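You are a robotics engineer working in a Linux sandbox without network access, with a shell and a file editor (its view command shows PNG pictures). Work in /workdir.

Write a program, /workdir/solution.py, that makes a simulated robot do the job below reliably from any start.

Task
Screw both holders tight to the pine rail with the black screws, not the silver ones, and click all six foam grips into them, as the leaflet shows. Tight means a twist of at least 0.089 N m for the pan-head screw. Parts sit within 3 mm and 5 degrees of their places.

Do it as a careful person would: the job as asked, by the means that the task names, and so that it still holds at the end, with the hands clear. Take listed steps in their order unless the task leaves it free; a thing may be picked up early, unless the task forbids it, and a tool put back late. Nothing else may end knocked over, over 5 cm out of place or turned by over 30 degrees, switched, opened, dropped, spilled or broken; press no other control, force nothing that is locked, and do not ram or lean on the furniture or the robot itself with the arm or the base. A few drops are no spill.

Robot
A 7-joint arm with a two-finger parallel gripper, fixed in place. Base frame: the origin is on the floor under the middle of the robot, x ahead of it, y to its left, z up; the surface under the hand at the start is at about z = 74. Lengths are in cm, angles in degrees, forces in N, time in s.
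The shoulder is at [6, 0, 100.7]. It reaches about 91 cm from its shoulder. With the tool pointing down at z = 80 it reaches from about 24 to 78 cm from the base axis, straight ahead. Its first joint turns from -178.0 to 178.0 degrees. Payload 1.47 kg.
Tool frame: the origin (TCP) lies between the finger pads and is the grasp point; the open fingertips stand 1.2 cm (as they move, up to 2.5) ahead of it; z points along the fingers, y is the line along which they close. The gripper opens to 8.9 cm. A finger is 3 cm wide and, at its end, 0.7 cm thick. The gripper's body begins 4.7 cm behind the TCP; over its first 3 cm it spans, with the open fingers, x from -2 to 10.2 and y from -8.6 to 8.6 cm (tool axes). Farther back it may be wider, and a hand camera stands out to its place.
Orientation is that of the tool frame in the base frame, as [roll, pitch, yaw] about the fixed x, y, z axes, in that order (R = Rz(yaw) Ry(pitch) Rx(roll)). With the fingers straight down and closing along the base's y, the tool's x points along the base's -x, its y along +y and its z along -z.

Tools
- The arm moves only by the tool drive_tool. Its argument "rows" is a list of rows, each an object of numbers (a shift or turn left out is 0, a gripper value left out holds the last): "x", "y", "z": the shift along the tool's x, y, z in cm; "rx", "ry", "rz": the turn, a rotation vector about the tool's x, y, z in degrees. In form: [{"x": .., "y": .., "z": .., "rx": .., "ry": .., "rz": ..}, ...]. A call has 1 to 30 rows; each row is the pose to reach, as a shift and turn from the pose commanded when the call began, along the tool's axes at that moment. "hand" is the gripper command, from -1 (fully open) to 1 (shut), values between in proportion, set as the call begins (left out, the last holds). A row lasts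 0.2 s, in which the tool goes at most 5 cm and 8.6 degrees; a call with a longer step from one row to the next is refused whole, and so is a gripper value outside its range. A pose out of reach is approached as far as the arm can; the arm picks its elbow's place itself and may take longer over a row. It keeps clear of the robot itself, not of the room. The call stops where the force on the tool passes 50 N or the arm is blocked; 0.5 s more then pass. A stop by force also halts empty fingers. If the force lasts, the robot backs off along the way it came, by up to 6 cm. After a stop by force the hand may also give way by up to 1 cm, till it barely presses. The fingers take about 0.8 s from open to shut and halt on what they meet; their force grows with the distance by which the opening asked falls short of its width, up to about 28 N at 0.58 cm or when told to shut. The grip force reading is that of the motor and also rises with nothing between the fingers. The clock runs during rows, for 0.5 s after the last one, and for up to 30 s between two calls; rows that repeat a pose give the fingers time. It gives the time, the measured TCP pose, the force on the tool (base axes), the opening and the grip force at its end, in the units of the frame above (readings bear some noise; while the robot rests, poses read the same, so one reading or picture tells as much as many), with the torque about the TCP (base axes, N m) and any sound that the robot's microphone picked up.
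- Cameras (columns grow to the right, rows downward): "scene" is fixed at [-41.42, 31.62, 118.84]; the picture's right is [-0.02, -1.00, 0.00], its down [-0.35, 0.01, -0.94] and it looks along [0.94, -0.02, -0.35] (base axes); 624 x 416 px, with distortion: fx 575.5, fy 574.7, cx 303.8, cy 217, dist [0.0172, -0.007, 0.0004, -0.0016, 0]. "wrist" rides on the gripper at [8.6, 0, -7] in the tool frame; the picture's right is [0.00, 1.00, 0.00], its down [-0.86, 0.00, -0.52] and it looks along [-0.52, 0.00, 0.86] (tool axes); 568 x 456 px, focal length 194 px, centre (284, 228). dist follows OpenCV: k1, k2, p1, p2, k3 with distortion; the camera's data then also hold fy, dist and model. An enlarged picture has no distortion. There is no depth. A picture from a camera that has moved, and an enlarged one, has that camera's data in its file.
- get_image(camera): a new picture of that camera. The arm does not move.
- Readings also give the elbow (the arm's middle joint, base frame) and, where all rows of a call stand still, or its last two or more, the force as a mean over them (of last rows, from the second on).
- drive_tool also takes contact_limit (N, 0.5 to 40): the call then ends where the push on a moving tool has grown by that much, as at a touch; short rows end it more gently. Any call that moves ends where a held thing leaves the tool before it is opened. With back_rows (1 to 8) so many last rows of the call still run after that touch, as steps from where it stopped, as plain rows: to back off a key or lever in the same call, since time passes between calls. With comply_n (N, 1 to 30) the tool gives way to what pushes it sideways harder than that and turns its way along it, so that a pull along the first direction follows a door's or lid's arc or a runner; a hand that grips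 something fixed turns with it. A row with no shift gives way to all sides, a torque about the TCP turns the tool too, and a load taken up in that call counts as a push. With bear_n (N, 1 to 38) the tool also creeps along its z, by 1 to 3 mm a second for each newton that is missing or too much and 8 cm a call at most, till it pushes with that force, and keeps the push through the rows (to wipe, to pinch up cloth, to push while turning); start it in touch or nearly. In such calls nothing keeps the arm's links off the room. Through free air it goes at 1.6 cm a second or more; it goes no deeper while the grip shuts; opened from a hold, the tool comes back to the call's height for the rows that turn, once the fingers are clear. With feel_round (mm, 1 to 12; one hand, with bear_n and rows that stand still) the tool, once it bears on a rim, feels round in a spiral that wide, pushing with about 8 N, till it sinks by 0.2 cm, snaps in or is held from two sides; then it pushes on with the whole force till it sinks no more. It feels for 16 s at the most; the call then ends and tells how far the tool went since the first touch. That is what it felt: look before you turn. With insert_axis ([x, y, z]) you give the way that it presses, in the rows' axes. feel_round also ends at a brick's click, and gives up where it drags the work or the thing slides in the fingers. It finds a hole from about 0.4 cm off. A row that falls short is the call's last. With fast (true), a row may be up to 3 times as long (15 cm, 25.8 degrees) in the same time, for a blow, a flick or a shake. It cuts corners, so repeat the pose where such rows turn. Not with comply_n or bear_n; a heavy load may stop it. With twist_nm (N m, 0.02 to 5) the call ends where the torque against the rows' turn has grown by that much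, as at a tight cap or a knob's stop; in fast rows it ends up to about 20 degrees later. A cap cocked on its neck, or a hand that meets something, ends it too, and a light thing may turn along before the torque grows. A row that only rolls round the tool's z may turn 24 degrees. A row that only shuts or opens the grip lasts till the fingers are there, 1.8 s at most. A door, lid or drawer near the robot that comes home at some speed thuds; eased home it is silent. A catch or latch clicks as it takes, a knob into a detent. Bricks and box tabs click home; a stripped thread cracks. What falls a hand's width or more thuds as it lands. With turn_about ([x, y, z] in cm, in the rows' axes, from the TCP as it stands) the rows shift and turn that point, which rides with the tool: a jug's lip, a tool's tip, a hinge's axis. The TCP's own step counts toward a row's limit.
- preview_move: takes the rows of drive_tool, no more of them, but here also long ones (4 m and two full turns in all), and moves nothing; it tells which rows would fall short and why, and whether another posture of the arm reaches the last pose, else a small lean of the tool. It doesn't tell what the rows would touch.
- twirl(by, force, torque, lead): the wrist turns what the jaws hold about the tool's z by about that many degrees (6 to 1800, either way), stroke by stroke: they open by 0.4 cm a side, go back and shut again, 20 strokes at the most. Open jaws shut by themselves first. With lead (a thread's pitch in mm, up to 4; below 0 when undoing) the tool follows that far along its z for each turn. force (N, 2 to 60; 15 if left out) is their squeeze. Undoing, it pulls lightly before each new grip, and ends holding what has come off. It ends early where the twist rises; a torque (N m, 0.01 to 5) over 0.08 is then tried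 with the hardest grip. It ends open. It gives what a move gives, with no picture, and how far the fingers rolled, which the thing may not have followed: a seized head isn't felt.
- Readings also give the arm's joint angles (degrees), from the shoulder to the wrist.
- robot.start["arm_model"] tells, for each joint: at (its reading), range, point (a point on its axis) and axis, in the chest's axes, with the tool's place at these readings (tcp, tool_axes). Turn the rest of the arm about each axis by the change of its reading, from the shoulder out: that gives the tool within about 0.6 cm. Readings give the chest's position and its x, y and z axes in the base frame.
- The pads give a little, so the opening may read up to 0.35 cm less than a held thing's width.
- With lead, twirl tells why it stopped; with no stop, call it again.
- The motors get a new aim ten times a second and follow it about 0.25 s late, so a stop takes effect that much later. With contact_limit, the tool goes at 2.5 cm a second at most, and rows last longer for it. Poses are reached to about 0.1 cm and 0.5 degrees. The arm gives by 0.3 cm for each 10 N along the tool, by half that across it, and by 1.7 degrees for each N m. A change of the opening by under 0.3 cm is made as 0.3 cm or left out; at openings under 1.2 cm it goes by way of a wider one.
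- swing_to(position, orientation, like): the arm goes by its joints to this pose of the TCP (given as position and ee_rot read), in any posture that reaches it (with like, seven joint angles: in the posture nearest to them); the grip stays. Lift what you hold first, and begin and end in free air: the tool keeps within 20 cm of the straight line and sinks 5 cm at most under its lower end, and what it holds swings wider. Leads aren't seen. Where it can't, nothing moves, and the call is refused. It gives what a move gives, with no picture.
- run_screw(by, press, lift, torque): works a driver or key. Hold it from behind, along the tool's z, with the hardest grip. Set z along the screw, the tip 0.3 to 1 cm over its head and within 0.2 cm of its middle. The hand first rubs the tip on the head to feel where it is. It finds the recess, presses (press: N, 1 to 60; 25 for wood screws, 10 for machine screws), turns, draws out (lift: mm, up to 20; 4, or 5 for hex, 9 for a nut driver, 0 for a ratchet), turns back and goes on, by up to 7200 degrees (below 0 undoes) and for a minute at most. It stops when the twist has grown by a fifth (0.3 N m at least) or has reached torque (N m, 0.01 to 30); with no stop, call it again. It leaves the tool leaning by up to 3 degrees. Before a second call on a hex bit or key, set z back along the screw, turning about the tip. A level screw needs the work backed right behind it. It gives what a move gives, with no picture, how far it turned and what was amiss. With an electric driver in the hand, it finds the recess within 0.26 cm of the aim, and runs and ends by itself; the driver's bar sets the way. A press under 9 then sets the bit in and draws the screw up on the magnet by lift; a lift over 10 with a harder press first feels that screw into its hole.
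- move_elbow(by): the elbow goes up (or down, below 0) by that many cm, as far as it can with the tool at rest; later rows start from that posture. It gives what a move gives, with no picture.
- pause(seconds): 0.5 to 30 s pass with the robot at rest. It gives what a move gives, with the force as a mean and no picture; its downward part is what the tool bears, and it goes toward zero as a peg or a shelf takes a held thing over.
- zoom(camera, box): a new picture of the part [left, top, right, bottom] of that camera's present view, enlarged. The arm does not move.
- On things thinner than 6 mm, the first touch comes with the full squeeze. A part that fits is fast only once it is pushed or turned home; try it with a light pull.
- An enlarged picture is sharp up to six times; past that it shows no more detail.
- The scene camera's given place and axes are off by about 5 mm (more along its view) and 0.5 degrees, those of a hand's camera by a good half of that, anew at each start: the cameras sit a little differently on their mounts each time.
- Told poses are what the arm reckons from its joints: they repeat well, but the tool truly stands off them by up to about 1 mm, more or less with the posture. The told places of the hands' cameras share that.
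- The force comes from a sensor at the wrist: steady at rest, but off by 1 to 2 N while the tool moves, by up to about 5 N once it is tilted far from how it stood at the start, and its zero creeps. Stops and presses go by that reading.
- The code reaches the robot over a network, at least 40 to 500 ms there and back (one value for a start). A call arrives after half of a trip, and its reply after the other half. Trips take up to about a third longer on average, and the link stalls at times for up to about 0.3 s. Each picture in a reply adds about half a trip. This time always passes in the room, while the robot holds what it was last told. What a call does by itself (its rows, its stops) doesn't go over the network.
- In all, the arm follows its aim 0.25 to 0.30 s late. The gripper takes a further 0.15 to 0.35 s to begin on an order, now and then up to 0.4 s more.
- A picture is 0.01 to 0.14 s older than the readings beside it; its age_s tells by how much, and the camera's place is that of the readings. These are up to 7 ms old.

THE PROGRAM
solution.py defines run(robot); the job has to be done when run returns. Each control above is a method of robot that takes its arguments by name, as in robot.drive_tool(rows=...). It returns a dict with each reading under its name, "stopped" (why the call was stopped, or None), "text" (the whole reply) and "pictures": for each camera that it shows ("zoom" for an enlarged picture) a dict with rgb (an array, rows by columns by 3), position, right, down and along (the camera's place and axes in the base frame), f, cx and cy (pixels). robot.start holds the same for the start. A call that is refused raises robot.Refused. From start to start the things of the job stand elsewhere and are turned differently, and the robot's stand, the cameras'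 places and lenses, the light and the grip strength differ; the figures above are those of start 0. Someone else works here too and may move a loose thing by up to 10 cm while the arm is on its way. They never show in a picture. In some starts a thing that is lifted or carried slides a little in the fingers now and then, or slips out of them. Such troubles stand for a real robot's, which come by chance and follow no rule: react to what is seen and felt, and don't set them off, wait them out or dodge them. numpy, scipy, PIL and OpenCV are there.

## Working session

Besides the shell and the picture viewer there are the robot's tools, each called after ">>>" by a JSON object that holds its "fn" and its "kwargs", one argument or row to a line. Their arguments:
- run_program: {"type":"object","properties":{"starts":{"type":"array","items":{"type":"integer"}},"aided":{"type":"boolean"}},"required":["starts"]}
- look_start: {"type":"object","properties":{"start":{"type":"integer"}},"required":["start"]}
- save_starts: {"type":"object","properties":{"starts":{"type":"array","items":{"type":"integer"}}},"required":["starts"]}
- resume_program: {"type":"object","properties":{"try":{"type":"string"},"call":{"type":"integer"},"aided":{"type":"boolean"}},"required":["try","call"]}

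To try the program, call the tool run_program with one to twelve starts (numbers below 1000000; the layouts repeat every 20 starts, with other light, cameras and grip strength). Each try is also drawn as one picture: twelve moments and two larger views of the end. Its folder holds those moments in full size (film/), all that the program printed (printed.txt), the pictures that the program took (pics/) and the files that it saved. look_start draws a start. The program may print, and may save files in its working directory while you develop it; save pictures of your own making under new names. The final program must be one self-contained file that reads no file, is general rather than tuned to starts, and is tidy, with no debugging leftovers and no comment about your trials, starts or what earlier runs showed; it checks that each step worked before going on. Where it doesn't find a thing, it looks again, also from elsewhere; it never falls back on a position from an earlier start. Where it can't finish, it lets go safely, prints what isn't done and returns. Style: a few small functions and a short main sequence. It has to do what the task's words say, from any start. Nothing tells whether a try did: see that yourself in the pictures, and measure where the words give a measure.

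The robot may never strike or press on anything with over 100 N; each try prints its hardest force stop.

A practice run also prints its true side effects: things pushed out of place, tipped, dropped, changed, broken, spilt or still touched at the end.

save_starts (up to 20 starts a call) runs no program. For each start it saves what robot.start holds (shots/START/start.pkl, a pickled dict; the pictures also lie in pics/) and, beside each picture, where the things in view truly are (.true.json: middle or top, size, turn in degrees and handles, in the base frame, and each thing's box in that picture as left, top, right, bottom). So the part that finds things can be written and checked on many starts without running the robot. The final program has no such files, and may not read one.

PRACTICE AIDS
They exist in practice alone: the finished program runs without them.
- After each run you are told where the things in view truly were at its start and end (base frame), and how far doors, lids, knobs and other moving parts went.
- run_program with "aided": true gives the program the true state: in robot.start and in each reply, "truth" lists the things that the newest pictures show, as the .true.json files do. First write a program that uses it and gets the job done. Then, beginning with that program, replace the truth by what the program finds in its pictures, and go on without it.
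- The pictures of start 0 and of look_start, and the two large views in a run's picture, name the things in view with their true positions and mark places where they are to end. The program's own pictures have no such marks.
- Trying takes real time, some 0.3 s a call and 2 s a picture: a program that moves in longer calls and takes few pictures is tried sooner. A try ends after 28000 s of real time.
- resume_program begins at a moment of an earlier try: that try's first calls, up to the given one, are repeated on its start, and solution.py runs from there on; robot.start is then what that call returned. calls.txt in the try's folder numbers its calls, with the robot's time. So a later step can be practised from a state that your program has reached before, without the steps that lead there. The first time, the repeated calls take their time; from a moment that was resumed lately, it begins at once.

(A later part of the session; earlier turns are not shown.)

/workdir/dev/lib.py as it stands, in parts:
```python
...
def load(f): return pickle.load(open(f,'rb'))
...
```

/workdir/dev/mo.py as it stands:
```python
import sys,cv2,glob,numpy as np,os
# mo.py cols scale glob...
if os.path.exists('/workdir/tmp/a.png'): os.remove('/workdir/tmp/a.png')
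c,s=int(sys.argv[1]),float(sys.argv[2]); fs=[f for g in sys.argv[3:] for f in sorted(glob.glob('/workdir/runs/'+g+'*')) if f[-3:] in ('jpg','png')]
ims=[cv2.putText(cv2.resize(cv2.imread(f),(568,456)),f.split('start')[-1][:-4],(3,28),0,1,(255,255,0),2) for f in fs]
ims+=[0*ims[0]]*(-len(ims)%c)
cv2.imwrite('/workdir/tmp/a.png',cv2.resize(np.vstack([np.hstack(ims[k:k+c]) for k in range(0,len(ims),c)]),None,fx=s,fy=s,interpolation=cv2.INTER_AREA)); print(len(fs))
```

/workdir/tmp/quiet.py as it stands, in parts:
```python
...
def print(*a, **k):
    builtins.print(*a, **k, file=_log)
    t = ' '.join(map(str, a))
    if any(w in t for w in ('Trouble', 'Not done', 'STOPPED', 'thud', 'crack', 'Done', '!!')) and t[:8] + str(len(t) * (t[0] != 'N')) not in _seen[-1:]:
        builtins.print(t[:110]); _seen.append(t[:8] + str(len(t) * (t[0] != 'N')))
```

```bash
cd /workdir && grep -v "^  scores\|travel off" runs/128_start210/log.txt | grep -B38 -A22 "not tight" | cut -c1-130; echo; grep -B3 "holder does not sink\|holder has shifted" runs/128_start210/log.txt | cut -c1-130; grep "holder H" runs/128_start210/log.txt
```

```text
  pressing 3 -0.69 [-0.91 -1.4   8.49] [-0.09  0.02  0.07]
  pressing 4 -0.98 [-0.65 -1.    7.7 ] [-0.09  0.05  0.05]
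    909 heard: click
  pressing 5 -1.22 [ 0.05 -0.89  8.61] [-0.08 -0.21  0.57]
  press -1.25 [ 0.05 -0.89  8.61] 0.53
  ease 1.24 [ 0.05 -0.89  8.61] 0.54
  ease 1.26 [0.91 0.15 0.4 ] 0.05
  ease 0.89 [-0.13 -0.16 -0.1 ] 0.01
  ease 0.63 [-0.08 -0.13  0.16] 0.02
  ease 0.3 [-0.02 -0.1   0.01] 0.0
  ease 0.01 [-0.09 -0.19  0.08] 0.02
STAGE drive_screw 0 -9.3 call 915 time 1635.3 cpu 60
  fit 919 screwd H 0.82 [-0.73  0.09  0.08] [0. 2. 0.] err [-0.09 -0.16 -0.08] tilt 0 yaw -70
  tip0921 [0.3  0.44] 0.77
  fit 923 holder 1 0.8 [-0.19  0.01  0.  ] [0. 0. 0.] err [-0.02 -0.33 -0.06] tilt 0 yaw -0
  head0924 [0.02 0.16] 0.3
  touch 0.5 [-0.06  0.02  0.5 ]
  pressing 0 0.0 [-0.17  0.02  0.84] [-0.06 -0.06 -0.04]
  pressing 1 -0.31 [0.61 0.69 2.39] [ 0.29 -0.11  0.02]
  pressing 2 -0.58 [1.45 1.81 0.05] [ 0.27 -0.22  0.02]
  pressing 3 -0.87 [1.02 1.38 0.33] [ 0.21 -0.18  0.01]
  pressing 4 -1.18 [ 0.77  1.43 -0.35] [ 0.26 -0.16  0.  ]
  pressing 5 -1.46 [0.59 0.92 0.17] [ 0.16 -0.12  0.  ]
  pressing 6 -1.48 [0.18 0.87 5.94] [ 0.26 -0.11  0.  ]
  pressing 7 -1.47 [ 0.79 -1.84 11.29] [-0.33 -0.28 -0.01]
  pressing 8 -1.47 [ 0.81 -2.84 14.29] [-0.37 -0.35 -0.05]
  pressing 9 -1.56 [ 0.07 -2.87 18.15] [-0.36  0.   -0.04]
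  pressing 10 -1.69 [-3.31  2.65 21.98] [0.74 0.49 0.01]
  press -1.19 [-3.31  2.65 21.98] -0.02
  ease 1.17 [-3.31  2.65 21.98] -0.06
  ease 1.15 [-1.83  2.74 17.35] -0.08
  ease 1.17 [-1.15  2.5  13.06] -0.07
  ease 1.2 [-0.95  2.07  9.11] -0.05
  ease 1.19 [0.04 0.33 4.75] -0.05
  ease 0.97 [-0.08 -0.02  0.03] -0.02
  ease 0.7 [-0.14 -0.02 -0.22] -0.03
  ease 0.39 [-0.17 -0.05 -0.15] -0.04
  ease 0.12 [ 0.02 -0.06 -0.03] -0.03
  !! not tight
  fit 948 screwd H 0.65 [-0.91  0.15 -0.29] [ 0.  3. -0.] err [-0.11  0.02 -0.21] tilt 4 yaw -70
  tip0950 [-0.22 -0.32] 0.7
  fit 952 holder 1 0.76 [-0. -0.  0.] [0. 0. 0.] err [-0.02 -0.33 -0.06] tilt 0 yaw -0
  head0953 [0.04 0.18] 0.3
  touch -0.13 [ 0.1   0.03 -0.13]
  pressing 0 0.0 [-0.17 -0.24  0.15] [-0.08  0.   -0.01]
  pressing 1 -0.13 [-1.26 -0.91  5.74] [-0.06  0.03  0.02]
  pressing 2 -0.36 [-1.27 -0.62  7.23] [-0.11  0.08 -0.02]
  pressing 3 -0.62 [-1.34 -0.45  8.04] [-0.07  0.11  0.02]
  pressing 4 -0.9 [-1.22 -0.39  7.84] [-0.05  0.08  0.03]
  pressing 5 -1.24 [-1.25 -0.3   8.14] [0.05 0.   0.08]
    962 heard: click
  pressing 6 -1.27 [-1.16 -0.41 11.42] [ 0.2  -0.12  0.33]
  press -1.4 [-1.16 -0.41 11.42] 0.32
  ease 1.39 [-1.16 -0.41 11.42] 0.31
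  ease 1.39 [0.04 0.9  7.61] 0.03
  ease 1.39 [0.85 1.02 1.76] -0.01
  ease 1.06 [-0.3  -0.02  0.15] -0.01
  ease 0.72 [-0.34  0.02  0.02] -0.03
  ease 0.43 [-0.32  0.    0.05] -0.05
  ease 0.13 [-0.28  0.01  0.02] -0.03
STAGE drive_screw 0 9.3 call 969 time 1756.5 cpu 61

  home 13 [0.09 0.02] 0.57
  home 14 [-0.19  0.04] 0.41
  home 15 [ 0.03 -0.07] 0.38
Trouble: the holder does not sink into its place.
--
  lowered 0.05
  fit 447 holder H 0.36 [-0.52  0.   -0.  ] [-0.  0. -0.] err [ 2.5  -0.07 -0.1 ] tilt 0 yaw -0
  fit 447 holder H 0.42 [-0.73 -0.   -0.  ] [-0.  0. -0.] err [ 2.29 -0.08 -0.1 ] tilt 0 yaw -0
Trouble: the holder has shifted in the fingers.
  fit 96 holder H 0.75 [0.1 0.  0. ] [-0. -0.  0.] err [-0.03 -0.01  0.19] tilt 3 yaw -0
  fit 414 holder H 0.97 [0.03 0.   0.  ] [ 0. -0. -0.] err [-0.05 -0.03 -0.08] tilt 0 yaw -0
  fit 447 holder H 0.36 [-0.52  0.   -0.  ] [-0.  0. -0.] err [ 2.5  -0.07 -0.1 ] tilt 0 yaw -0
  fit 447 holder H 0.42 [-0.73 -0.   -0.  ] [-0.  0. -0.] err [ 2.29 -0.08 -0.1 ] tilt 0 yaw -0
  fit 508 holder H 0.95 [-0.03 -0.01 -0.  ] [0. 0. 0.] err [-0.09  0.01 -0.09] tilt 0 yaw -0
```

```bash
cd /workdir && python dev/mo.py 4 0.6 127_start213/pics/{464,466,468,469,500,502,504,505,578,580,582,583}_zoom.png; python - <<'E'
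import json,numpy as np
for n in (453,464,466,469,500,502,505,527,529,532,552,554,557,578,580,583):
    d=json.load(open(f'/workdir/runs/127_start213/pics/{n}_zoom.json')); print(n,np.round(d['position'],1),np.round(d['right'],2))
E
```

```text
12
453 [74.6 13.4 98.1] [-0.22  0.98  0.  ]
464 [ 26.9  38.8 100.9] [-0.42  0.91 -0.  ]
466 [ 26.6  38.7 101.4] [-0.43  0.9   0.  ]
469 [24.3 45.  97.8] [-0.42  0.91  0.  ]
500 [ 26.6  38.8 101.4] [-0.42  0.91 -0.  ]
502 [ 26.7  38.7 101.1] [-0.43  0.9   0.  ]
505 [24.2 45.  97.4] [-0.42  0.91 -0.  ]
527 [ 39.8  25.6 101. ] [-0.91  0.42 -0.01]
529 [ 39.8  25.5 101.1] [-0.91  0.42 -0.  ]
532 [46.  22.9 98. ] [-0.91  0.42 -0.01]
552 [ 43.   22.4 101.4] [-0.42  0.91 -0.  ]
554 [ 42.9  22.3 101.3] [-0.42  0.91  0.  ]
557 [40.6 28.6 97.7] [-0.42  0.91 -0.01]
578 [ 56.    9.1 101.3] [-0.91  0.42 -0.01]
580 [ 55.7   8.8 102.9] [-0.91  0.42 -0.  ]
583 [61.9  6.4 99.5] [-0.91  0.42 -0.  ]
```

View /workdir/tmp/a.png

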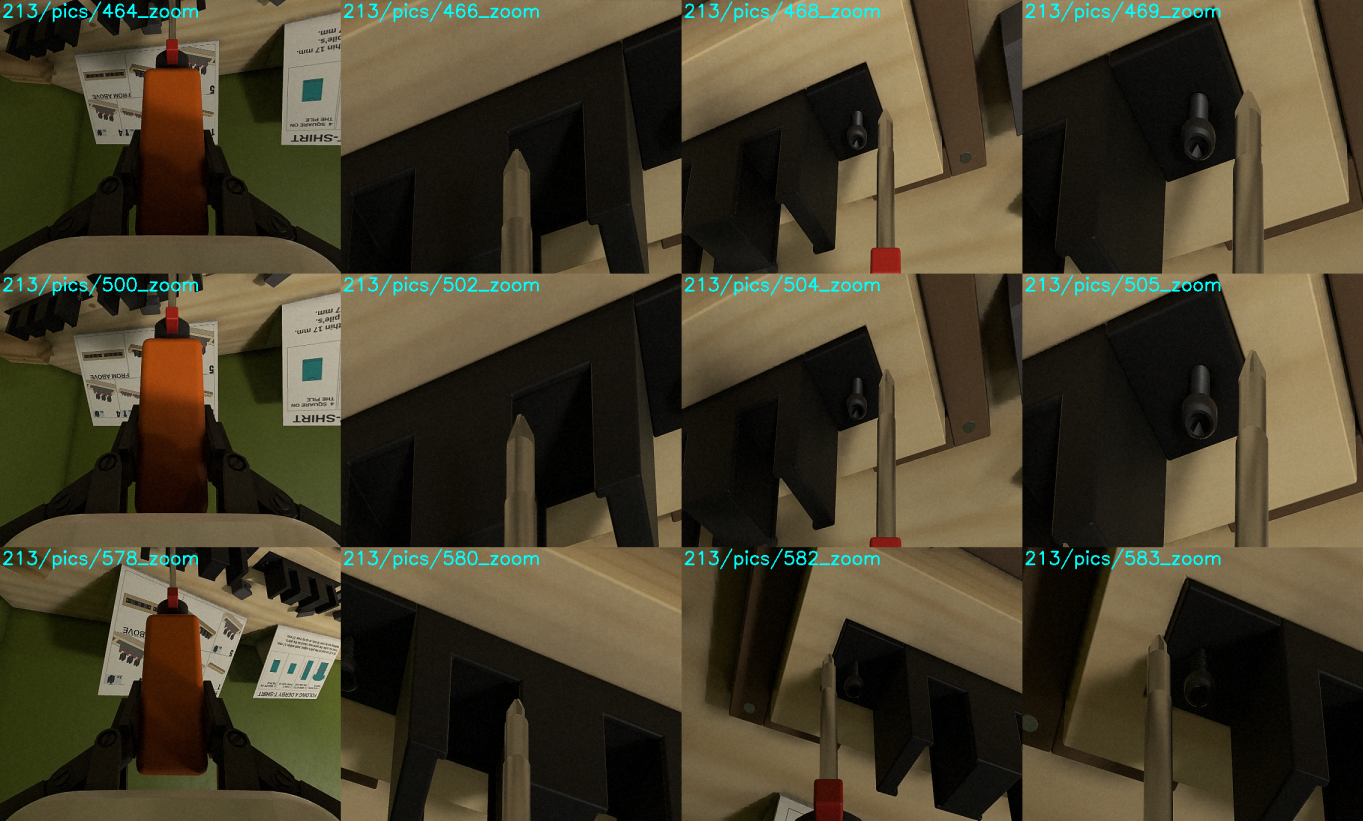

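```bash
cd /workdir && ls && ls dev runs | head -80 && wc -l src/*.py && cat src/i_job.py
```

```text
dev
pics
runs
s2
shots
solution.py
src
start0
tmp
dev:
base.py
dbg.py
dry.py
ed.py
final.sh
final_v1.py
final_v2.py
foamstat.py
fuzz.py
fz.sh
lib.py
lint.py
m4.py
mk.sh
mo.py
mont.py
ov.py
recal.py
relstat.py
rs.py
show.py
sockdata.py
socktest.py
src_103
src_110
src_120
stat.sh
tr.sh
vis.py
vision.py

runs:
002_start16
003_start16
004_start0
004_start1
005_start1
006_start1
007_start1
008_start1
009_start1
010_start0
010_start1
010_start2
010_start3
010_start4
010_start5
010_start6
010_start7
010_start8
010_start9
011_start10
011_start11
011_start12
011_start13
011_start14
011_start15
011_start16
011_start17
011_start18
011_start19
012_start1
013_start1
014_start1
015_start1
016_start1
017_start1
018_start16
019_start0
019_start11
019_start13
019_start17
019_start19
019_start6
019_start8
019_start9
020_start1
021_start1
022_start1
  103 src/a_geometry.py
   73 src/b_shapes.py
  126 src/c_arm.py
  203 src/d_vision.py
   58 src/e_space.py
  166 src/f_kinds.py
  192 src/g_bench.py
  180 src/h_handling.py
  459 src/i_job.py
 1560 total
# ---------------------------------------------------------------- the job

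TIGHT = 0.089  # N m
MOST_LEAN = 53  # of the fingers to the screwdriver; with more, its tip leaves the picture


def look_over(bench):
    """Find the rail and the loose things; where one is missing, look again from elsewhere."""
    if not bench.arm.mount.any():
        bench.find_rail()
    for aside in (0, 4, -4):
        bench.survey(aside)
        if len(bench.loose + bench.fitted) == Driver.count + Holder.count + Foam.count + Screw.count:
            return


def clear_jig(bench):
    """Fetch the screws that lie too close to the rail to be reached once the holders are on."""
    for part in bench.loose:
        if isinstance(part, Screw) and (abs(origin(inverse(bench.rail) @ part.pose)) < (31, 9, 9)).all():
            bench.inspect(part)
            take(bench, part)
            lay_out(bench, part.pose)


def count_as_fitted(bench, part, pose):
    part.pose = pose
    bench.loose.remove(part)
    bench.fitted.append(part)


def fitted_at(bench, place):
    return next((part for part in bench.fitted if gap(part.pose, place) < 2), None)


def count_as_loose(bench, part):
    bench.fitted.remove(part)
    bench.loose.append(part)


def recess_of(bench, number):
    """The place of the left (0) or right (1) holder."""
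    return bench.rail @ shift((HOLDER_AT[number], 0, SEAT))


def on_holder(bench, number, x, height):
    """An upright pose on a holder, `x` to the right of its middle."""
    pose = fitted_at(bench, recess_of(bench, number)).pose
    return pose @ SQUARE[int(axis(pose, X) @ axis(bench.rail, X) < 0)] @ shift((x, 0, height))


def sight_holder(bench, number, place):
    """The rail has play in its jig: see where a holder is now, and return where a place on it has gone."""
    holder = fitted_at(bench, recess_of(bench, number))
    before = holder.pose
    if not bench.fit(holder, [bench.arm.look(origin(place), 7)], [before], holder.seated, 0.5):
        if not any(part.driven and gap(part.pose, before) < 11 for part in bench.fitted):
            count_as_loose(bench, holder)
        raise Trouble('a holder is not where it was seated')
    return holder.pose @ inverse(before) @ place


def feel_home(bench, place, hover, slacks, stride):
    """Lower the held part into its place; while it stops short by over a (growing) slack, try again on a spiral."""
    arm = bench.arm
    for count in range(16):
        aim = shift(stride * np.sqrt(count) * heading(137.5 * count)) @ place @ bench.grasp
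        arm.move(raised(aim, hover), step=0.5, rest=1)
        check_grip(bench)
        above = lower(arm, aim, 2.5, 0.2)
        DEBUG('home', count, origin(inverse(place) @ arm.pose @ inverse(bench.grasp))[:2], above)
        if above < np.interp(count, (0, 5), slacks):
            return check_grip(bench)
        arm.move(raised(aim, hover), step=0.5)
        if arm.squeeze < 5:
            grip_part(arm, bench.held, bench.span)
    raise Trouble(f'the {bench.held.name} does not sink into its place')


def set_in_recess(bench, recess):
    """Put the held holder into a recess, aiming by the pilot hole on the camera's side."""
    arm = bench.arm
    place = carry(bench, handy(bench, [recess @ half for half in SQUARE[:2]]), (0, -3.6, 1.3))
    look_in_hand(bench, 0.7)
    hole = max((place @ shift(x * X) for x in HOLE_AT), key=lambda hole: origin(hole) @ axis(arm.pose, X))
    off, match = slide_outline(arm.look(origin(hole), 2.5), PILOT_HOLE, hole, 0.6, 1)
    DEBUG('slide', bench, PILOT_HOLE, hole, off, match)
    place = shift(off * (match > 0.6)) @ place
    arm.move(raised(place @ bench.grasp, 1.3), step=1)
    feel_home(bench, place, 0.8, (0.07, 0.12), 0.03)
    release(bench)
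    return place


def seat_holder(bench, number):
    """Put a holder into its recess, unless one is there."""
    recess = recess_of(bench, number)
    if fitted_at(bench, recess):
        return None
    holder = nearest(bench, Holder, recess)
    upright = bench.inspect(holder)
    for _ in range(5):
        take(bench, holder)
        if not upright:
            lay_out(bench, recess)
            upright = bench.inspect(holder)
            continue
        place = set_in_recess(bench, recess)
        if not bench.fit(holder, bench.two_views(holder), [place], holder.set_down, 1):
            break
        corners = apply(inverse(place) @ holder.pose, HOLDER[0]) - HOLDER[0]
        DEBUG('seated', corners[::2, 2], origin(inverse(recess) @ holder.pose))
        if abs(corners).max() < 0.45 and np.ptp(corners[:, 2]) < 0.2 and corners[:, 2].mean() < 0.16:
            holder.shape = SUNK_HOLDER
            return count_as_fitted(bench, holder, level([*holder.pose[:2, 3], recess[2, 3]], holder.yaw()))
    raise Trouble('a holder does not lie flat in its recess')


def facing_holder(bench, point, x, twists):
    """Upright poses at the end `x` of a holder, the fingers pointing at it or, by a twist, away from the robot."""
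    away = yaw_of(axis(bench.rail, Y)) - yaw_of(axis(bench.grasp, Z))
    return [level(point, away + np.sign(x) * (90 - twist)) for twist in twists]


def gather(bench, part, spot):
    """Pinch up a part that lies astray about a spot on a dark holder. Returns False if what is there holds fast."""
    arm, bench.held = bench.arm, None
    height = 1.5 * part.radius
    for clearance in (0.25, 0.15, 0.05):
        bench.back_out()
        arm.grip(2.4 * part.radius)
        over = bench.travel(*(spot @ hand_at(height * Z, yaw, 0, fingertip(0) * Z) for yaw in (0, 180)))
        lower(arm, raised(over, clearance - height))
        if arm.grip(0) > 0.15:
            grasp = inverse(spot @ part.rests[0]) @ arm.pose
            if arm.move(raised(arm.pose, 0.6), step=0.06, contact_limit=3.5):
                arm.grip(2.4 * part.radius)
                return False
            bench.held, bench.grasp, bench.span = part, grasp, arm.width + part.squash / 2
            break
    return True


def gather_screw(bench, screw, number, x):
    return gather(bench, screw, on_holder(bench, number, x + 0.3 * np.sign(x), TAB))


def find_head(bench, place):
    """How far the head of a standing screw is from its place, or None if it is not seen there."""
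    off, match = slide_outline(bench.arm.look(origin(place), 2), SCREW_HEAD, place, 0.3, 0)
    DEBUG('slide', bench, SCREW_HEAD, place, off, match)
    return off if match > 0.18 else None


def bed_in(arm, free):
    """Feel on down to the bottom of a hole, giving way to its sides."""
    for _ in range(6):
        push = arm.force - free
        DEBUG('bed', _, arm.pose[2, 3], push)
        if push[2] > 1 and norm(push[:2]) < 1.2:
            break
        arm.move(shift([*(0.03 * push[:2]), -0.1 * (push[2] <= 1)]) @ arm.pose, rest=3)


def stand_screw(bench, place):
    """Let the held screw down into its hole, let go of it gently and see that it stands."""
    arm = bench.arm
    arm.move(raised(place @ bench.grasp, 1.3), step=1, rest=3)
    free = arm.force
    feel_home(bench, place, 0.9, (0.16, 0.3), 0.06)
    bed_in(arm, free)
    arm.grip(bench.span + 0.4)
    release(bench)
    for _ in range(2):
        if find_head(bench, place) is not None:
            return
        arm.move(raised(arm.pose, 2.5), rest=1)
    raise Trouble('a screw does not stand upright in its hole')


def start_screw(bench, number, x):
    """Stand a screw in its hole, unless one is there."""
    seat_holder(bench, number)
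    head = on_holder(bench, number, x, SCREW_TIP)
    if fitted_at(bench, head):
        return
    take_for_fitting(bench, Screw, head)
    screw, between_holders = bench.held, x * HOLDER_AT[number] < 0
    places = facing_holder(bench, origin(head), x, range(18 * between_holders, 61, 6))
    place = carry(bench, places, (0, -7.5, 1.3))
    look_in_hand(bench)
    place = sight_holder(bench, number, place)
    try:
        stand_screw(bench, place)
    except Trouble:
        if bench.held and bench.arm.width > 0.15 or gather_screw(bench, screw, number, x):
            raise
    count_as_fitted(bench, screw, place)


def sight_driver(bench, sign, tone):
    """See how the screwdriver sits in the fingers: by its handle, then by its tip. Returns whether the tip was seen."""
    arm, upright = bench.arm, bench.arrival @ inverse(bench.grasp)
    look_in_hand(bench, 0.5)
    arm.move(upright @ bench.grasp, rest=1)
    pose = arm.pose @ inverse(bench.grasp)
    off, match = slide_outline(arm.look(origin(pose), 3), BIT, pose, 1.8, sign, tone)
    DEBUG('slide', bench, BIT, pose, off, match)
    if match > 0.5:
        lever = origin(pose) - origin(arm.pose)
        tilt = turn(np.degrees(np.cross(lever, off) / (lever @ lever)))
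        bench.grasp = inverse(shift(origin(pose) + off) @ tilt @ shift(-origin(pose)) @ pose) @ arm.pose
    return match > 0.5


def bring_driver(bench, number, x):
    """Bring the screwdriver near a hole, and return its pose in the head of a screw that stands there."""
    arm = bench.arm
    if bench.held and bench.grasp[2, 2] > -np.cos(np.radians(MOST_LEAN)):
        put_driver_back(bench)
    if not bench.held:
        driver = nearest(bench, Driver, bench.stand)
        bench.inspect(driver)
        bench.stand = level([*driver.pose[:2, 3], bench.stand[2, 3]], driver.yaw())
        take(bench, driver)
    places = facing_holder(bench, origin(on_holder(bench, number, x, SCREW_TIP)), x, (70, 80, 60, 90, 50))
    place = carry(bench, places, (-4 * np.sign(x), -4.5, 5))  # there the tip shows against the holder's dark side
    if not sight_driver(bench, -1, View.lightness):
        raise Trouble('the tip of the screwdriver is not in sight')
    aside = 2.8 * heading(facing(arm.pose) + 30 * np.sign(x))  # there the bit does not hide the head
    arm.move(shift(aside + 1.4 * Z) @ place @ bench.grasp, step=1.5, rest=1)
    return sight_holder(bench, number, place)


def press(arm, free, sound, force, depth, give):
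    """Press down harder and harder, giving way sideways, till a sound is heard or the force or the depth is reached."""
    lowest, before = arm.pose[2, 3] - depth, arm.heard[sound]
    for _ in range(16):
        push = arm.force - free
        DEBUG('pressing', _, arm.pose[2, 3] - lowest - depth, push, arm.torque)
        if arm.heard[sound] > before or push[2] > force or arm.pose[2, 3] < lowest:
            break
        arm.move(shift([*(give * push[:2]), -0.3]) @ arm.pose, step=0.11, rest=8)


def ease(bench, height, force, torque):
    """Slide the screwdriver's tip up or down to a height, giving way to whatever adds to the wrist's force and torque."""
    arm = bench.arm
    for count in range(40):
        tip, push = arm.pose @ inverse(bench.grasp), arm.force - force
        twist = (arm.torque - torque - np.cross(origin(tip) - origin(arm.pose), push) / 100)[2]
        way = height - tip[2, 3]
        drag = -np.sign(way) * push[2]
        DEBUG('ease', way, push, twist)
        if abs(way) < 0.2:
            return
        free = drag < -2 or drag < 1.5 and abs(twist) < 0.1
        step = np.clip(way, -0.5, 0.3) if free else 0.12 * np.sign(way * (3 - drag))
        back = np.clip(6 * twist, -2, 2) + (-1) ** count * (drag > 1.5)
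        arm.move(shift([*np.clip(0.05 * push[:2], -0.15, 0.15), step]) @ tip @ turn(back * Z) @ bench.grasp, rest=3)
        check_grip(bench)
    raise Trouble('the bit sticks')


def run_in(bench, place):
    """Set the bit into a screw and press. Returns whether the clutch has clicked with the head down on the holder."""
    arm, aim, clicks = bench.arm, place @ bench.grasp, bench.arm.heard['click']
    for _ in range(4):
        arm.move(raised(aim, 1), step=0.7, rest=3)
        force, torque = arm.force, arm.torque
        above = lower(arm, aim, 2, 0.4)
        DEBUG('touch', above, origin(inverse(place) @ arm.pose @ inverse(bench.grasp)))
        if gap(arm.pose @ inverse(bench.grasp), raised(place, above)) < 0.13:
            break
    press(arm, force, 'click', 20, 2 + above, 0.015)
    DEBUG('press', arm.pose[2, 3] - aim[2, 3], arm.force - force, arm.torque[2] - torque[2])
    tight = arm.heard['click'] > clicks and arm.pose[2, 3] < aim[2, 3] - 0.85 and arm.torque[2] - torque[2] > TIGHT
    ease(bench, place[2, 3], force, torque)
    arm.move(raised(arm.pose, 2), step=1)
    return tight


def drive_screw(bench, number, x):
    """Drive a screw tight. One that has fallen over, or does not take, is picked off to be stood up anew."""
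    start_screw(bench, number, x)
    screw = fitted_at(bench, on_holder(bench, number, x, SCREW_TIP))
    for _ in range(3):
        place = bring_driver(bench, number, x)
        off = find_head(bench, place)
        if off is None and not screw.driven:
            break
        screw.driven = True
        if run_in(bench, place if off is None else shift(off) @ place):
            return
        DEBUG('!! not tight')
    put_driver_back(bench)
    screw.driven = not gather_screw(bench, screw, number, x)
    if not screw.driven:
        count_as_loose(bench, screw)
    raise Trouble('a screw is not tight')


def stands(bench):
    """Where the screwdriver may go back: where it stood or, if its block has been moved, at a hole seen near there."""
    yield bench.stand
    top, views = raised(bench.stand, BLOCK_TOP), []
    for side in (6, -6):
        offsets = [(0, side * part, -back) for part in (1, 0.3) for back in (19, 23, 15)]
        bench.travel(*(bench.stand @ bench.grasp @ shift(offset) for offset in offsets))
        views.append(bench.arm.look(origin(top), 15))
    for socket, _ in search(views, (top, 12, 12), Socket, [])[:6]:
        x, _, z = apply(inverse(bench.leaflet), origin(socket.pose))
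        if abs(x) > 22 or z > 2:
            yield raised(socket.pose, -BLOCK_TOP)


def find_socket(bench):
    """Bring the screwdriver beside the socket of its block, and return the pose in which it is to stand there."""
    for stand in stands(bench):
        goals = [raised(stand @ bench.grasp @ shift((0, side, -3)), 7.5) for side in (2, -2)]
        if any(bench.space().allows(goal, headroom=0) for goal in goals):
            bench.travel(*goals)
            off, match = slide_outline(bench.arm.look(apply(stand, BLOCK_TOP * Z), 2.5), SOCKET, stand, 1, 1)
            DEBUG('socket', off, match)
            if match > 0.52:
                return shift(off) @ stand
    raise Trouble('the block of the screwdriver is not in sight')


def put_driver_back(bench):
    arm = bench.arm
    if bench.held:
        bench.stand = find_socket(bench)
        sight_driver(bench, 1, View.woodiness)
        arm.move(raised(bench.stand @ bench.grasp, 8), step=1, rest=3)
        force, torque = arm.force, arm.torque
        feel_home(bench, raised(bench.stand, 5.2), 1.8, (0.3, 0.55), 0.25)
        ease(bench, bench.stand[2, 3] + 2.5, force, torque)
        lower(arm, bench.stand @ bench.grasp, 4, 0.2)
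        release(bench, 2)


def drop_foam(bench, number, x):
    """Set a foam grip's foot into its pocket, well in the middle, and let it slide down."""
    entry = on_holder(bench, number, x, HOLDER_TOP + 0.8)
    take_for_fitting(bench, Foam, entry)
    foam = bench.held
    bench.snaps[number, x] = bench.arm.heard['snap']
    entry = sight_holder(bench, number, carry(bench, handy(bench, [entry @ half for half in SQUARE[:2]]), 2.5 * Z))
    DEBUG('inhand', bench, entry)
    feel_home(bench, entry, 1.8, (0.6, 0.65), 0.1)
    bench.arm.centre(entry @ bench.grasp)
    DEBUG('entry', origin(inverse(entry) @ bench.arm.pose @ inverse(bench.grasp)), bench.arm.width, bench.arm.squeeze)
    release(bench)
    bench.loose.remove(foam)


def click_foam(bench, number, x):
    """Press what is in a pocket home with the shut fingers. Returns how far it stood above its place, and the force used."""
    arm, top = bench.arm, on_holder(bench, number, x, FOAM_TOP)
    arm.grip(0)
    hands = (turn(lean * Y) @ hand_at(0 * Z, yaw, 0, fingertip(0) * Z) for lean in (0, -8, 8, -16, 16) for yaw in (90, -90))
    touch = raised(bench.travel(*(raised(top, 4) @ hand for hand in hands)), -4)
    free, snaps = arm.rest(), arm.heard['snap']
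    above = lower(arm, touch, 4, 0.8)
    DEBUG('top', above)
    if -0.6 < above < 1.5 and arm.heard['snap'] == snaps:
        press(arm, free, 'snap', 36, 1 + above, 0.035)
    force = arm.force[2] - free[2]
    arm.move(raised(touch, 4), step=1, rest=1)
    DEBUG('foam', bench, raised(top, -2.1))
    return above, force


def fit_foam(bench, number, x):
    """Fill a pocket, unless a foam grip has gone into it in an earlier go, and press till it has snapped."""
    heard, top = bench.arm.heard, on_holder(bench, number, x, FOAM_TOP)
    if (number, x) not in bench.snaps or click_foam(bench, number, x)[0] < -0.6:
        drop_foam(bench, number, x)
    for _ in range(4):
        above, bench.efforts[number, x] = click_foam(bench, number, x)
        if above < -0.6:
            raise Trouble('a foam grip has missed its pocket')
        if heard['snap'] > bench.snaps[number, x]:
            return bench.fitted.append(Foam(raised(top, -2.1)))
    if above > 0.8:
        gather(bench, Foam(top), raised(top, 0.2))
    raise Trouble('a foam grip has not clicked')


def secure_foams(bench):
    """Listen whether all foam grips stay in; while one has popped out, press them again, the stiffest first."""
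    arm = bench.arm
    for _ in range(4):
        arm.rest(5)
        snaps = arm.heard['snap']
        if snaps - arm.heard['pop'] >= Foam.count:
            return
        for slot in sorted(bench.efforts, key=bench.efforts.get, reverse=True):
            if arm.heard['snap'] == snaps:
                click_foam(bench, *slot)
    raise Trouble('a foam grip pops out again')


def empty_hand(bench):
    """Feel whether the fingers still hold something, and if so put it down."""
    arm, part = bench.arm, bench.held
    arm.rest(1)
    if part and arm.width > 0.15 and arm.squeeze > LEAST_SQUEEZE:
        put_driver_back(bench) if isinstance(part, Driver) else lay_out(bench, arm.pose)
    bench.held = None


def withdraw(bench):
    """Put down what the fingers still hold, on the bench if nowhere else, and take the hand away."""
    with contextlib.suppress(Trouble):
        empty_hand(bench)
    if bench.held:
        bench.back_out()
        lay_out(bench, bench.arm.pose)
    if bench.rail is not None:
        bench.travel(bench.rail @ HOME)


def let_go(bench):
    """Set the held part down gently on whatever is under it."""
    lower(bench.arm, raised(bench.arm.pose, BENCH_HEIGHT - bench.arm.pose[2, 3]))
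    release(bench)


def attempt(bench, step, *details):
    """Do a step; after trouble, empty the hand, see where everything lies now and try again."""
    for tries in range(12):
        try:
            if tries:
                bench.back_out()
            if tries and step not in (look_over, withdraw):
                empty_hand(bench)
                look_over(bench)
            step(bench, *details)
            return True
        except (Trouble, bench.arm.robot.Refused) as trouble:
            print(f'Trouble: {trouble}.')
    return False


def run(robot):
    bench = Bench(Arm(robot))
    holes, slots = (list(itertools.product((0, 1), places)) for places in (HOLE_AT, SLOT_AT))
    steps = [(look_over,), (clear_jig,), (seat_holder, 0), (seat_holder, 1)]
    steps += [(step, *hole) for step in (start_screw, drive_screw) for hole in holes] + [(put_driver_back,)]
    steps += [(fit_foam, *slot) for slot in slots] + [(secure_foams,)]
    while steps and attempt(bench, *steps[0]):
        DEBUG('stage', bench, steps[0][0].__name__, *steps[0][1:])
        steps.pop(0)
    if not attempt(bench, withdraw) and bench.held:
        let_go(bench)
    for step, *details in steps:
        print('Not done:', step.__name__.replace('_', ' '), *details)
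```

```bash
cd /workdir && cat src/a_geometry.py src/c_arm.py src/e_space.py
```

```text
"""Screw two holders to the pine rail and click six foam grips into them.

The hand camera finds the rail, is calibrated on the rail's holes and looks over the bench. The holders go into their
recesses; the black screws are stood in their holes and driven with the electric screwdriver till its clutch clicks;
the foam grips are set into their pockets and pressed till they snap. A step that fails is tried again after a new look.
"""
import contextlib
import itertools
import re
from collections import Counter, namedtuple

import cv2
import numpy as np
from scipy.optimize import least_squares
from scipy.spatial.transform import Rotation

# ---------------------------------------------------------------- geometry
# Lengths are in cm, angles in degrees; a pose is a 4 x 4 matrix.

X, Y, Z = np.eye(3)
inverse, norm = np.linalg.inv, np.linalg.norm


def heading(yaw):
    return np.array([np.cos(np.radians(yaw)), np.sin(np.radians(yaw)), 0.0])


def yaw_of(vector):
    return np.degrees(np.arctan2(vector[1], vector[0]))


def wrap(angle, period=360):
    return (angle + period / 2) % period - period / 2


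def shift(vector):
    pose = np.eye(4)
    pose[:3, 3] = vector
    return pose


def turn(vector):
    pose = np.eye(4)
    pose[:3, :3] = cv2.Rodrigues(np.radians(np.array(vector, float)))[0]
    return pose


def turn_of(pose):
    return Rotation.from_matrix(pose[:3, :3]).as_rotvec(degrees=True)


def origin(pose):
    return pose[:3, 3]


def axis(pose, vector):
    return pose[:3, :3] @ vector


def apply(pose, points):
    return np.asarray(points) @ pose[:3, :3].T + pose[:3, 3]


def level(point, yaw):
    return shift(point) @ turn(yaw * Z)


def raised(pose, height):
    return shift(height * Z) @ pose


def hand_at(point, yaw, lean=0.0, spot=(0, 0, 0)):
    """Tool pose with its `spot` at `point`, the camera side toward `yaw`, the fingers leaning that way."""
    return level(point, yaw) @ turn(180 * X) @ turn(lean * Y) @ shift(-np.array(spot))


def facing(tool):
    return yaw_of(np.cross(Z, axis(tool, Y)))


def gap(one, other):
    return norm(origin(one) - origin(other))


def between(start, goal, step):
    """Poses on the straight way to the goal, at most `step` cm and 8 degrees apart."""
    way, spin = origin(goal) - origin(start), turn_of(inverse(start) @ goal)
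    count = int(max(norm(way) / step, norm(spin) / 8)) + 1
    return [shift(way * k / count) @ start @ turn(spin * k / count) for k in range(1, count + 1)]


def box(xs, ys, zs):
    return np.array(list(itertools.product(xs, ys, zs)), float)


def prism(outline, ys):
    return np.array([(x, y, z) for x, z in outline for y in ys], float)


def lathe(*rings):
    return np.array([radius * heading(a) + z * Z for radius, z in rings for a in range(0, 360, 20)])


# ---------------------------------------------------------------- the arm

LEAST_BEND = 33  # of the elbow, which is straight at 23 degrees


class Trouble(Exception):
    """A step did not work."""


class Chain:
    """The arm's kinematics."""

    def __init__(self, start):
        model, chest = start['arm_model'], np.array(start['chest position'])
        self.zero, self.limits = np.array(model['at']), np.array(model['range']).T
        self.limits[0, 3] = LEAST_BEND
        self.points, self.axes = chest + model['point'], np.array([a / norm(a) for a in model['axis']])
        self.tool = shift(chest + model['tcp']) @ turn(turn_of(np.array(model['tool_axes']).T))

    def forward(self, joints):
        """The tool's pose, and a point and the direction of each joint's axis."""
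        pose, points, axes = np.eye(4), [], []
        for point, direction, angle in zip(self.points, self.axes, joints - self.zero):
            points.append(apply(pose, point))
            axes.append(axis(pose, direction))
            pose = pose @ shift(point) @ turn(direction * angle) @ shift(-point)
        return pose @ self.tool, np.array(points), np.array(axes)

    def solve(self, goal, joints, margin=0):
        """Joint angles near the given ones that reach the goal and keep a margin from their limits, or None."""
        for _ in range(30):
            joints = np.clip(joints, self.limits[0] + margin, self.limits[1] - margin)
            pose, points, axes = self.forward(joints)
            miss = np.r_[origin(goal) - origin(pose), 25 * np.radians(turn_of(goal @ inverse(pose)))]
            if norm(miss) < 0.05:
                return joints
            slopes = np.vstack([np.cross(axes, origin(pose) - points).T, 25 * axes.T])
            step = np.degrees(slopes.T @ np.linalg.solve(slopes @ slopes.T + np.eye(6), miss))
            joints = joints + step * min(1, 25 / np.abs(step).max())
        return None

    def posture(self, goal):
        """An elbow-up posture that reaches the goal, or None."""
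        bearing = yaw_of(apply(goal, -24.7 * Z) - self.points[0])
        joints = self.solve(goal, [bearing, 10, 0, 90, 0, 70, wrap(bearing - facing(goal))], 6)
        return joints if joints is not None and abs(joints[2]) < 45 and joints[5] > 0 else None


class Arm:
    """The robot's controls, in terms of poses in the base frame."""

    def __init__(self, robot):
        self.robot, self.chain, self.mount, self.heard = robot, Chain(robot.start), np.zeros(6), Counter()
        self.note(robot.start)
        self.camera = View(robot.start['pictures']['wrist'], self.mount, self.pose, self.width)

    def note(self, reply):
        self.pose = shift(reply['position'])
        self.pose[:3, :3] = Rotation.from_euler('xyz', reply['ee_rot'], degrees=True).as_matrix()
        self.joints = np.array(reply['joint angles'])
        self.width, self.squeeze = reply['gripper_width'], reply['finger_force']
        self.force, self.torque = np.array(reply.get('mean force', reply['force'])), np.array(reply['wrist_torque'])
        self.heard.update(re.findall(r'\w+', ' '.join(re.findall('^heard(.*)', reply['text'], re.MULTILINE))))
        self.stopped = reply.get('stopped')

    def follow(self, poses, **options):
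        """One call through these poses. Returns why it was stopped, or None."""
        moves = [inverse(self.pose) @ pose for pose in poses]
        rows = [dict(zip(('x', 'y', 'z', 'rx', 'ry', 'rz'), np.r_[origin(m), turn_of(m)].tolist())) for m in moves]
        self.note(self.robot.drive_tool(rows=rows, **options))
        return self.stopped

    def move(self, *goals, step=4.0, rest=0, **options):
        """Go straight from goal to goal, `step` cm a row. Returns why it was stopped, or None."""
        poses = [pose for leg in zip((self.pose, *goals), goals) for pose in between(*leg, step)] + [goals[-1]] * rest
        for first in range(0, len(poses), 30):
            stopped = self.follow(poses[first:first + 30], **options)
            if stopped or gap(self.pose, poses[first:first + 30][-1]) > 1.5:
                return stopped or 'the arm fell short'
        return None

    def centre(self, goal):
        """Close the last gap to the upright line through a pose."""
        for _ in range(5):
            aim = raised(goal, self.pose[2, 3] - goal[2, 3])
            if gap(self.pose, aim) > 0.05:
                self.move(aim, rest=1)

    def swing(self, goal, joints):
        """Go by the joints to a posture, if the arm finds a way."""
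        angles = Rotation.from_matrix(goal[:3, :3]).as_euler('xyz', degrees=True).tolist()
        with contextlib.suppress(self.robot.Refused):
            self.robot.swing_to(position=origin(goal).tolist(), orientation=angles, like=joints.tolist())
            self.note(self.robot.pause(seconds=0.5))

    def bend_elbow(self):
        """Bring back an elbow that has come straight, keeping the hand's direction."""
        if self.joints[3] < LEAST_BEND + 2:
            nearer = shift(2.5 * heading(yaw_of(self.chain.points[0] - origin(self.pose)))) @ self.pose
            self.swing(nearer, self.joints + (50 - self.joints[3]) * np.array([0, -0.5, 0, 1, 0, -0.5, 0]))

    def rest(self, seconds=0.6):
        """Stand still, and return the force on the tool."""
        self.follow([self.pose] * round(5 * seconds))
        return self.force

    def grip(self, width):
        self.follow([self.pose] * 5, hand=float(np.clip(1 - 2 * width / 8.87, -1, 1)))
        if abs(self.width - width) > 0.15 and self.squeeze < 2:
            self.rest(1)
        return self.width

    def look(self, point=None, radius=None):
        """A wrist picture: the whole view, or enlarged to show `radius` cm round a point."""
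        if point is None:
            picture = self.robot.get_image(camera='wrist')['pictures']['wrist']
        else:
            seen = apply(self.camera.tool @ inverse(self.pose), point)
            size = np.array(self.camera.rgb.shape[1::-1])
            half = size / 2 * np.clip(2.3 * radius * self.camera.f / norm(seen - self.camera.eye) / size[1], 1 / 6, 1)
            middle = np.clip(self.camera.pixels(seen), half, size - half)
            corners = np.r_[middle - half, middle + half].round().astype(int).tolist()
            picture = self.robot.zoom(camera='wrist', box=corners)['pictures']['zoom']
        return View(picture, self.mount, self.pose, self.width)


# ---------------------------------------------------------------- free space


class Space:
    """Tells where the hand can be among `things`, at one opening and with a load (points in the tool frame)."""

    def __init__(self, chain, things, width, load=np.zeros((0, 3))):
        pieces = [(piece, pose) for shape, pose in things for piece in shape]
        self.frames = np.array([inverse(pose @ shift((piece.min(0) + piece.max(0)) / 2)) for piece, pose in pieces])
        self.halves = np.array([np.ptp(piece, axis=0) / 2 for piece, _ in pieces])
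        self.chain, self.hand = chain, np.vstack([cloud(hand_shape(width) + HAND_BACK), load])
        self.margins = 0.15 + 0.07 * np.maximum(fingertip(width) - self.hand[:, 2], 0)

    def distances(self, points, boxes=slice(None)):
        frames = self.frames[boxes]
        return (abs(frames[:, :3, :3] @ points.T + frames[:, :3, 3:]) - self.halves[boxes, :, None]).max(1)

    def room(self, pose):
        """What the hand has to spare at a pose."""
        near = self.distances(apply(pose, [-4 * Z]))[:, 0] < norm(self.hand + 4 * Z, axis=1).max() + 3
        return (self.distances(apply(pose, self.hand), near) - self.margins).min(initial=3)

    def in_sight(self, point, eye):
        return self.distances(point + np.geomspace(0.02, 1, 30)[:, None] * (eye - point)).min() > 0.15

    def links_clear(self, joints):
        pose, points, _ = self.chain.forward(joints)
        bends = [points[3], points[5], points[6], apply(pose, -19 * Z)]
        return self.distances(np.vstack([np.linspace(*link, 7) for link in zip(bends, bends[1:])])).min() > 5.5

    def posture(self, pose, spare=0.0, headroom=0.0):
        """Joint angles for a free pose from which the hand can also rise by `headroom`, or None."""
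        joints = self.chain.posture(pose) if self.room(pose) > spare else None
        if joints is None or self.chain.solve(raised(pose, headroom), joints) is None or not self.links_clear(joints):
            return None
        return joints

    def allows(self, pose, spare=0.0, headroom=6.0):
        return self.posture(pose, spare, headroom) is not None

    def route(self, start, first, goal, last):
        """The lowest free way from one posture to another, as poses (up, across and down), or None."""
        count = int(max(gap(start, goal) / 3, abs(last - first).max() / 8)) + 2
        parts = np.linspace(0, 1, count)
        postures = [first + (last - first) * part for part in parts]
        turns = [self.chain.forward(joints)[0] for joints in postures]
        inward = Z - 0.7 * heading(yaw_of(origin(start) + origin(goal)))
        for height, bow in ((0, 0), (7, 0), (11, 0), (15, 0), (19, 0), (11, 7), (15, 8), (19, 10), (11, 20), (22, 22)):
            ends = [np.maximum(origin(pose), (-999, -999, BENCH_HEIGHT + height)) for pose in (start, goal)]
            points = [ends[0] + (ends[1] - ends[0]) * k + bow * inward * (1 - (2 * k - 1) ** 4) for k in parts]
            poses = [shift(point - origin(pose)) @ pose for point, pose in zip(points, turns)]
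            if all(self.room(pose) > 0.8 for pose in poses[1:-1]):
                solved = (self.chain.solve(pose, joints) for pose, joints in zip(poses, postures))
                if all(joints is not None and self.links_clear(joints) for joints in solved):
                    return [shift(ends[0] - origin(start)) @ start, *poses[1:-1], shift(ends[1] - origin(goal)) @ goal, goal]
        return None
```

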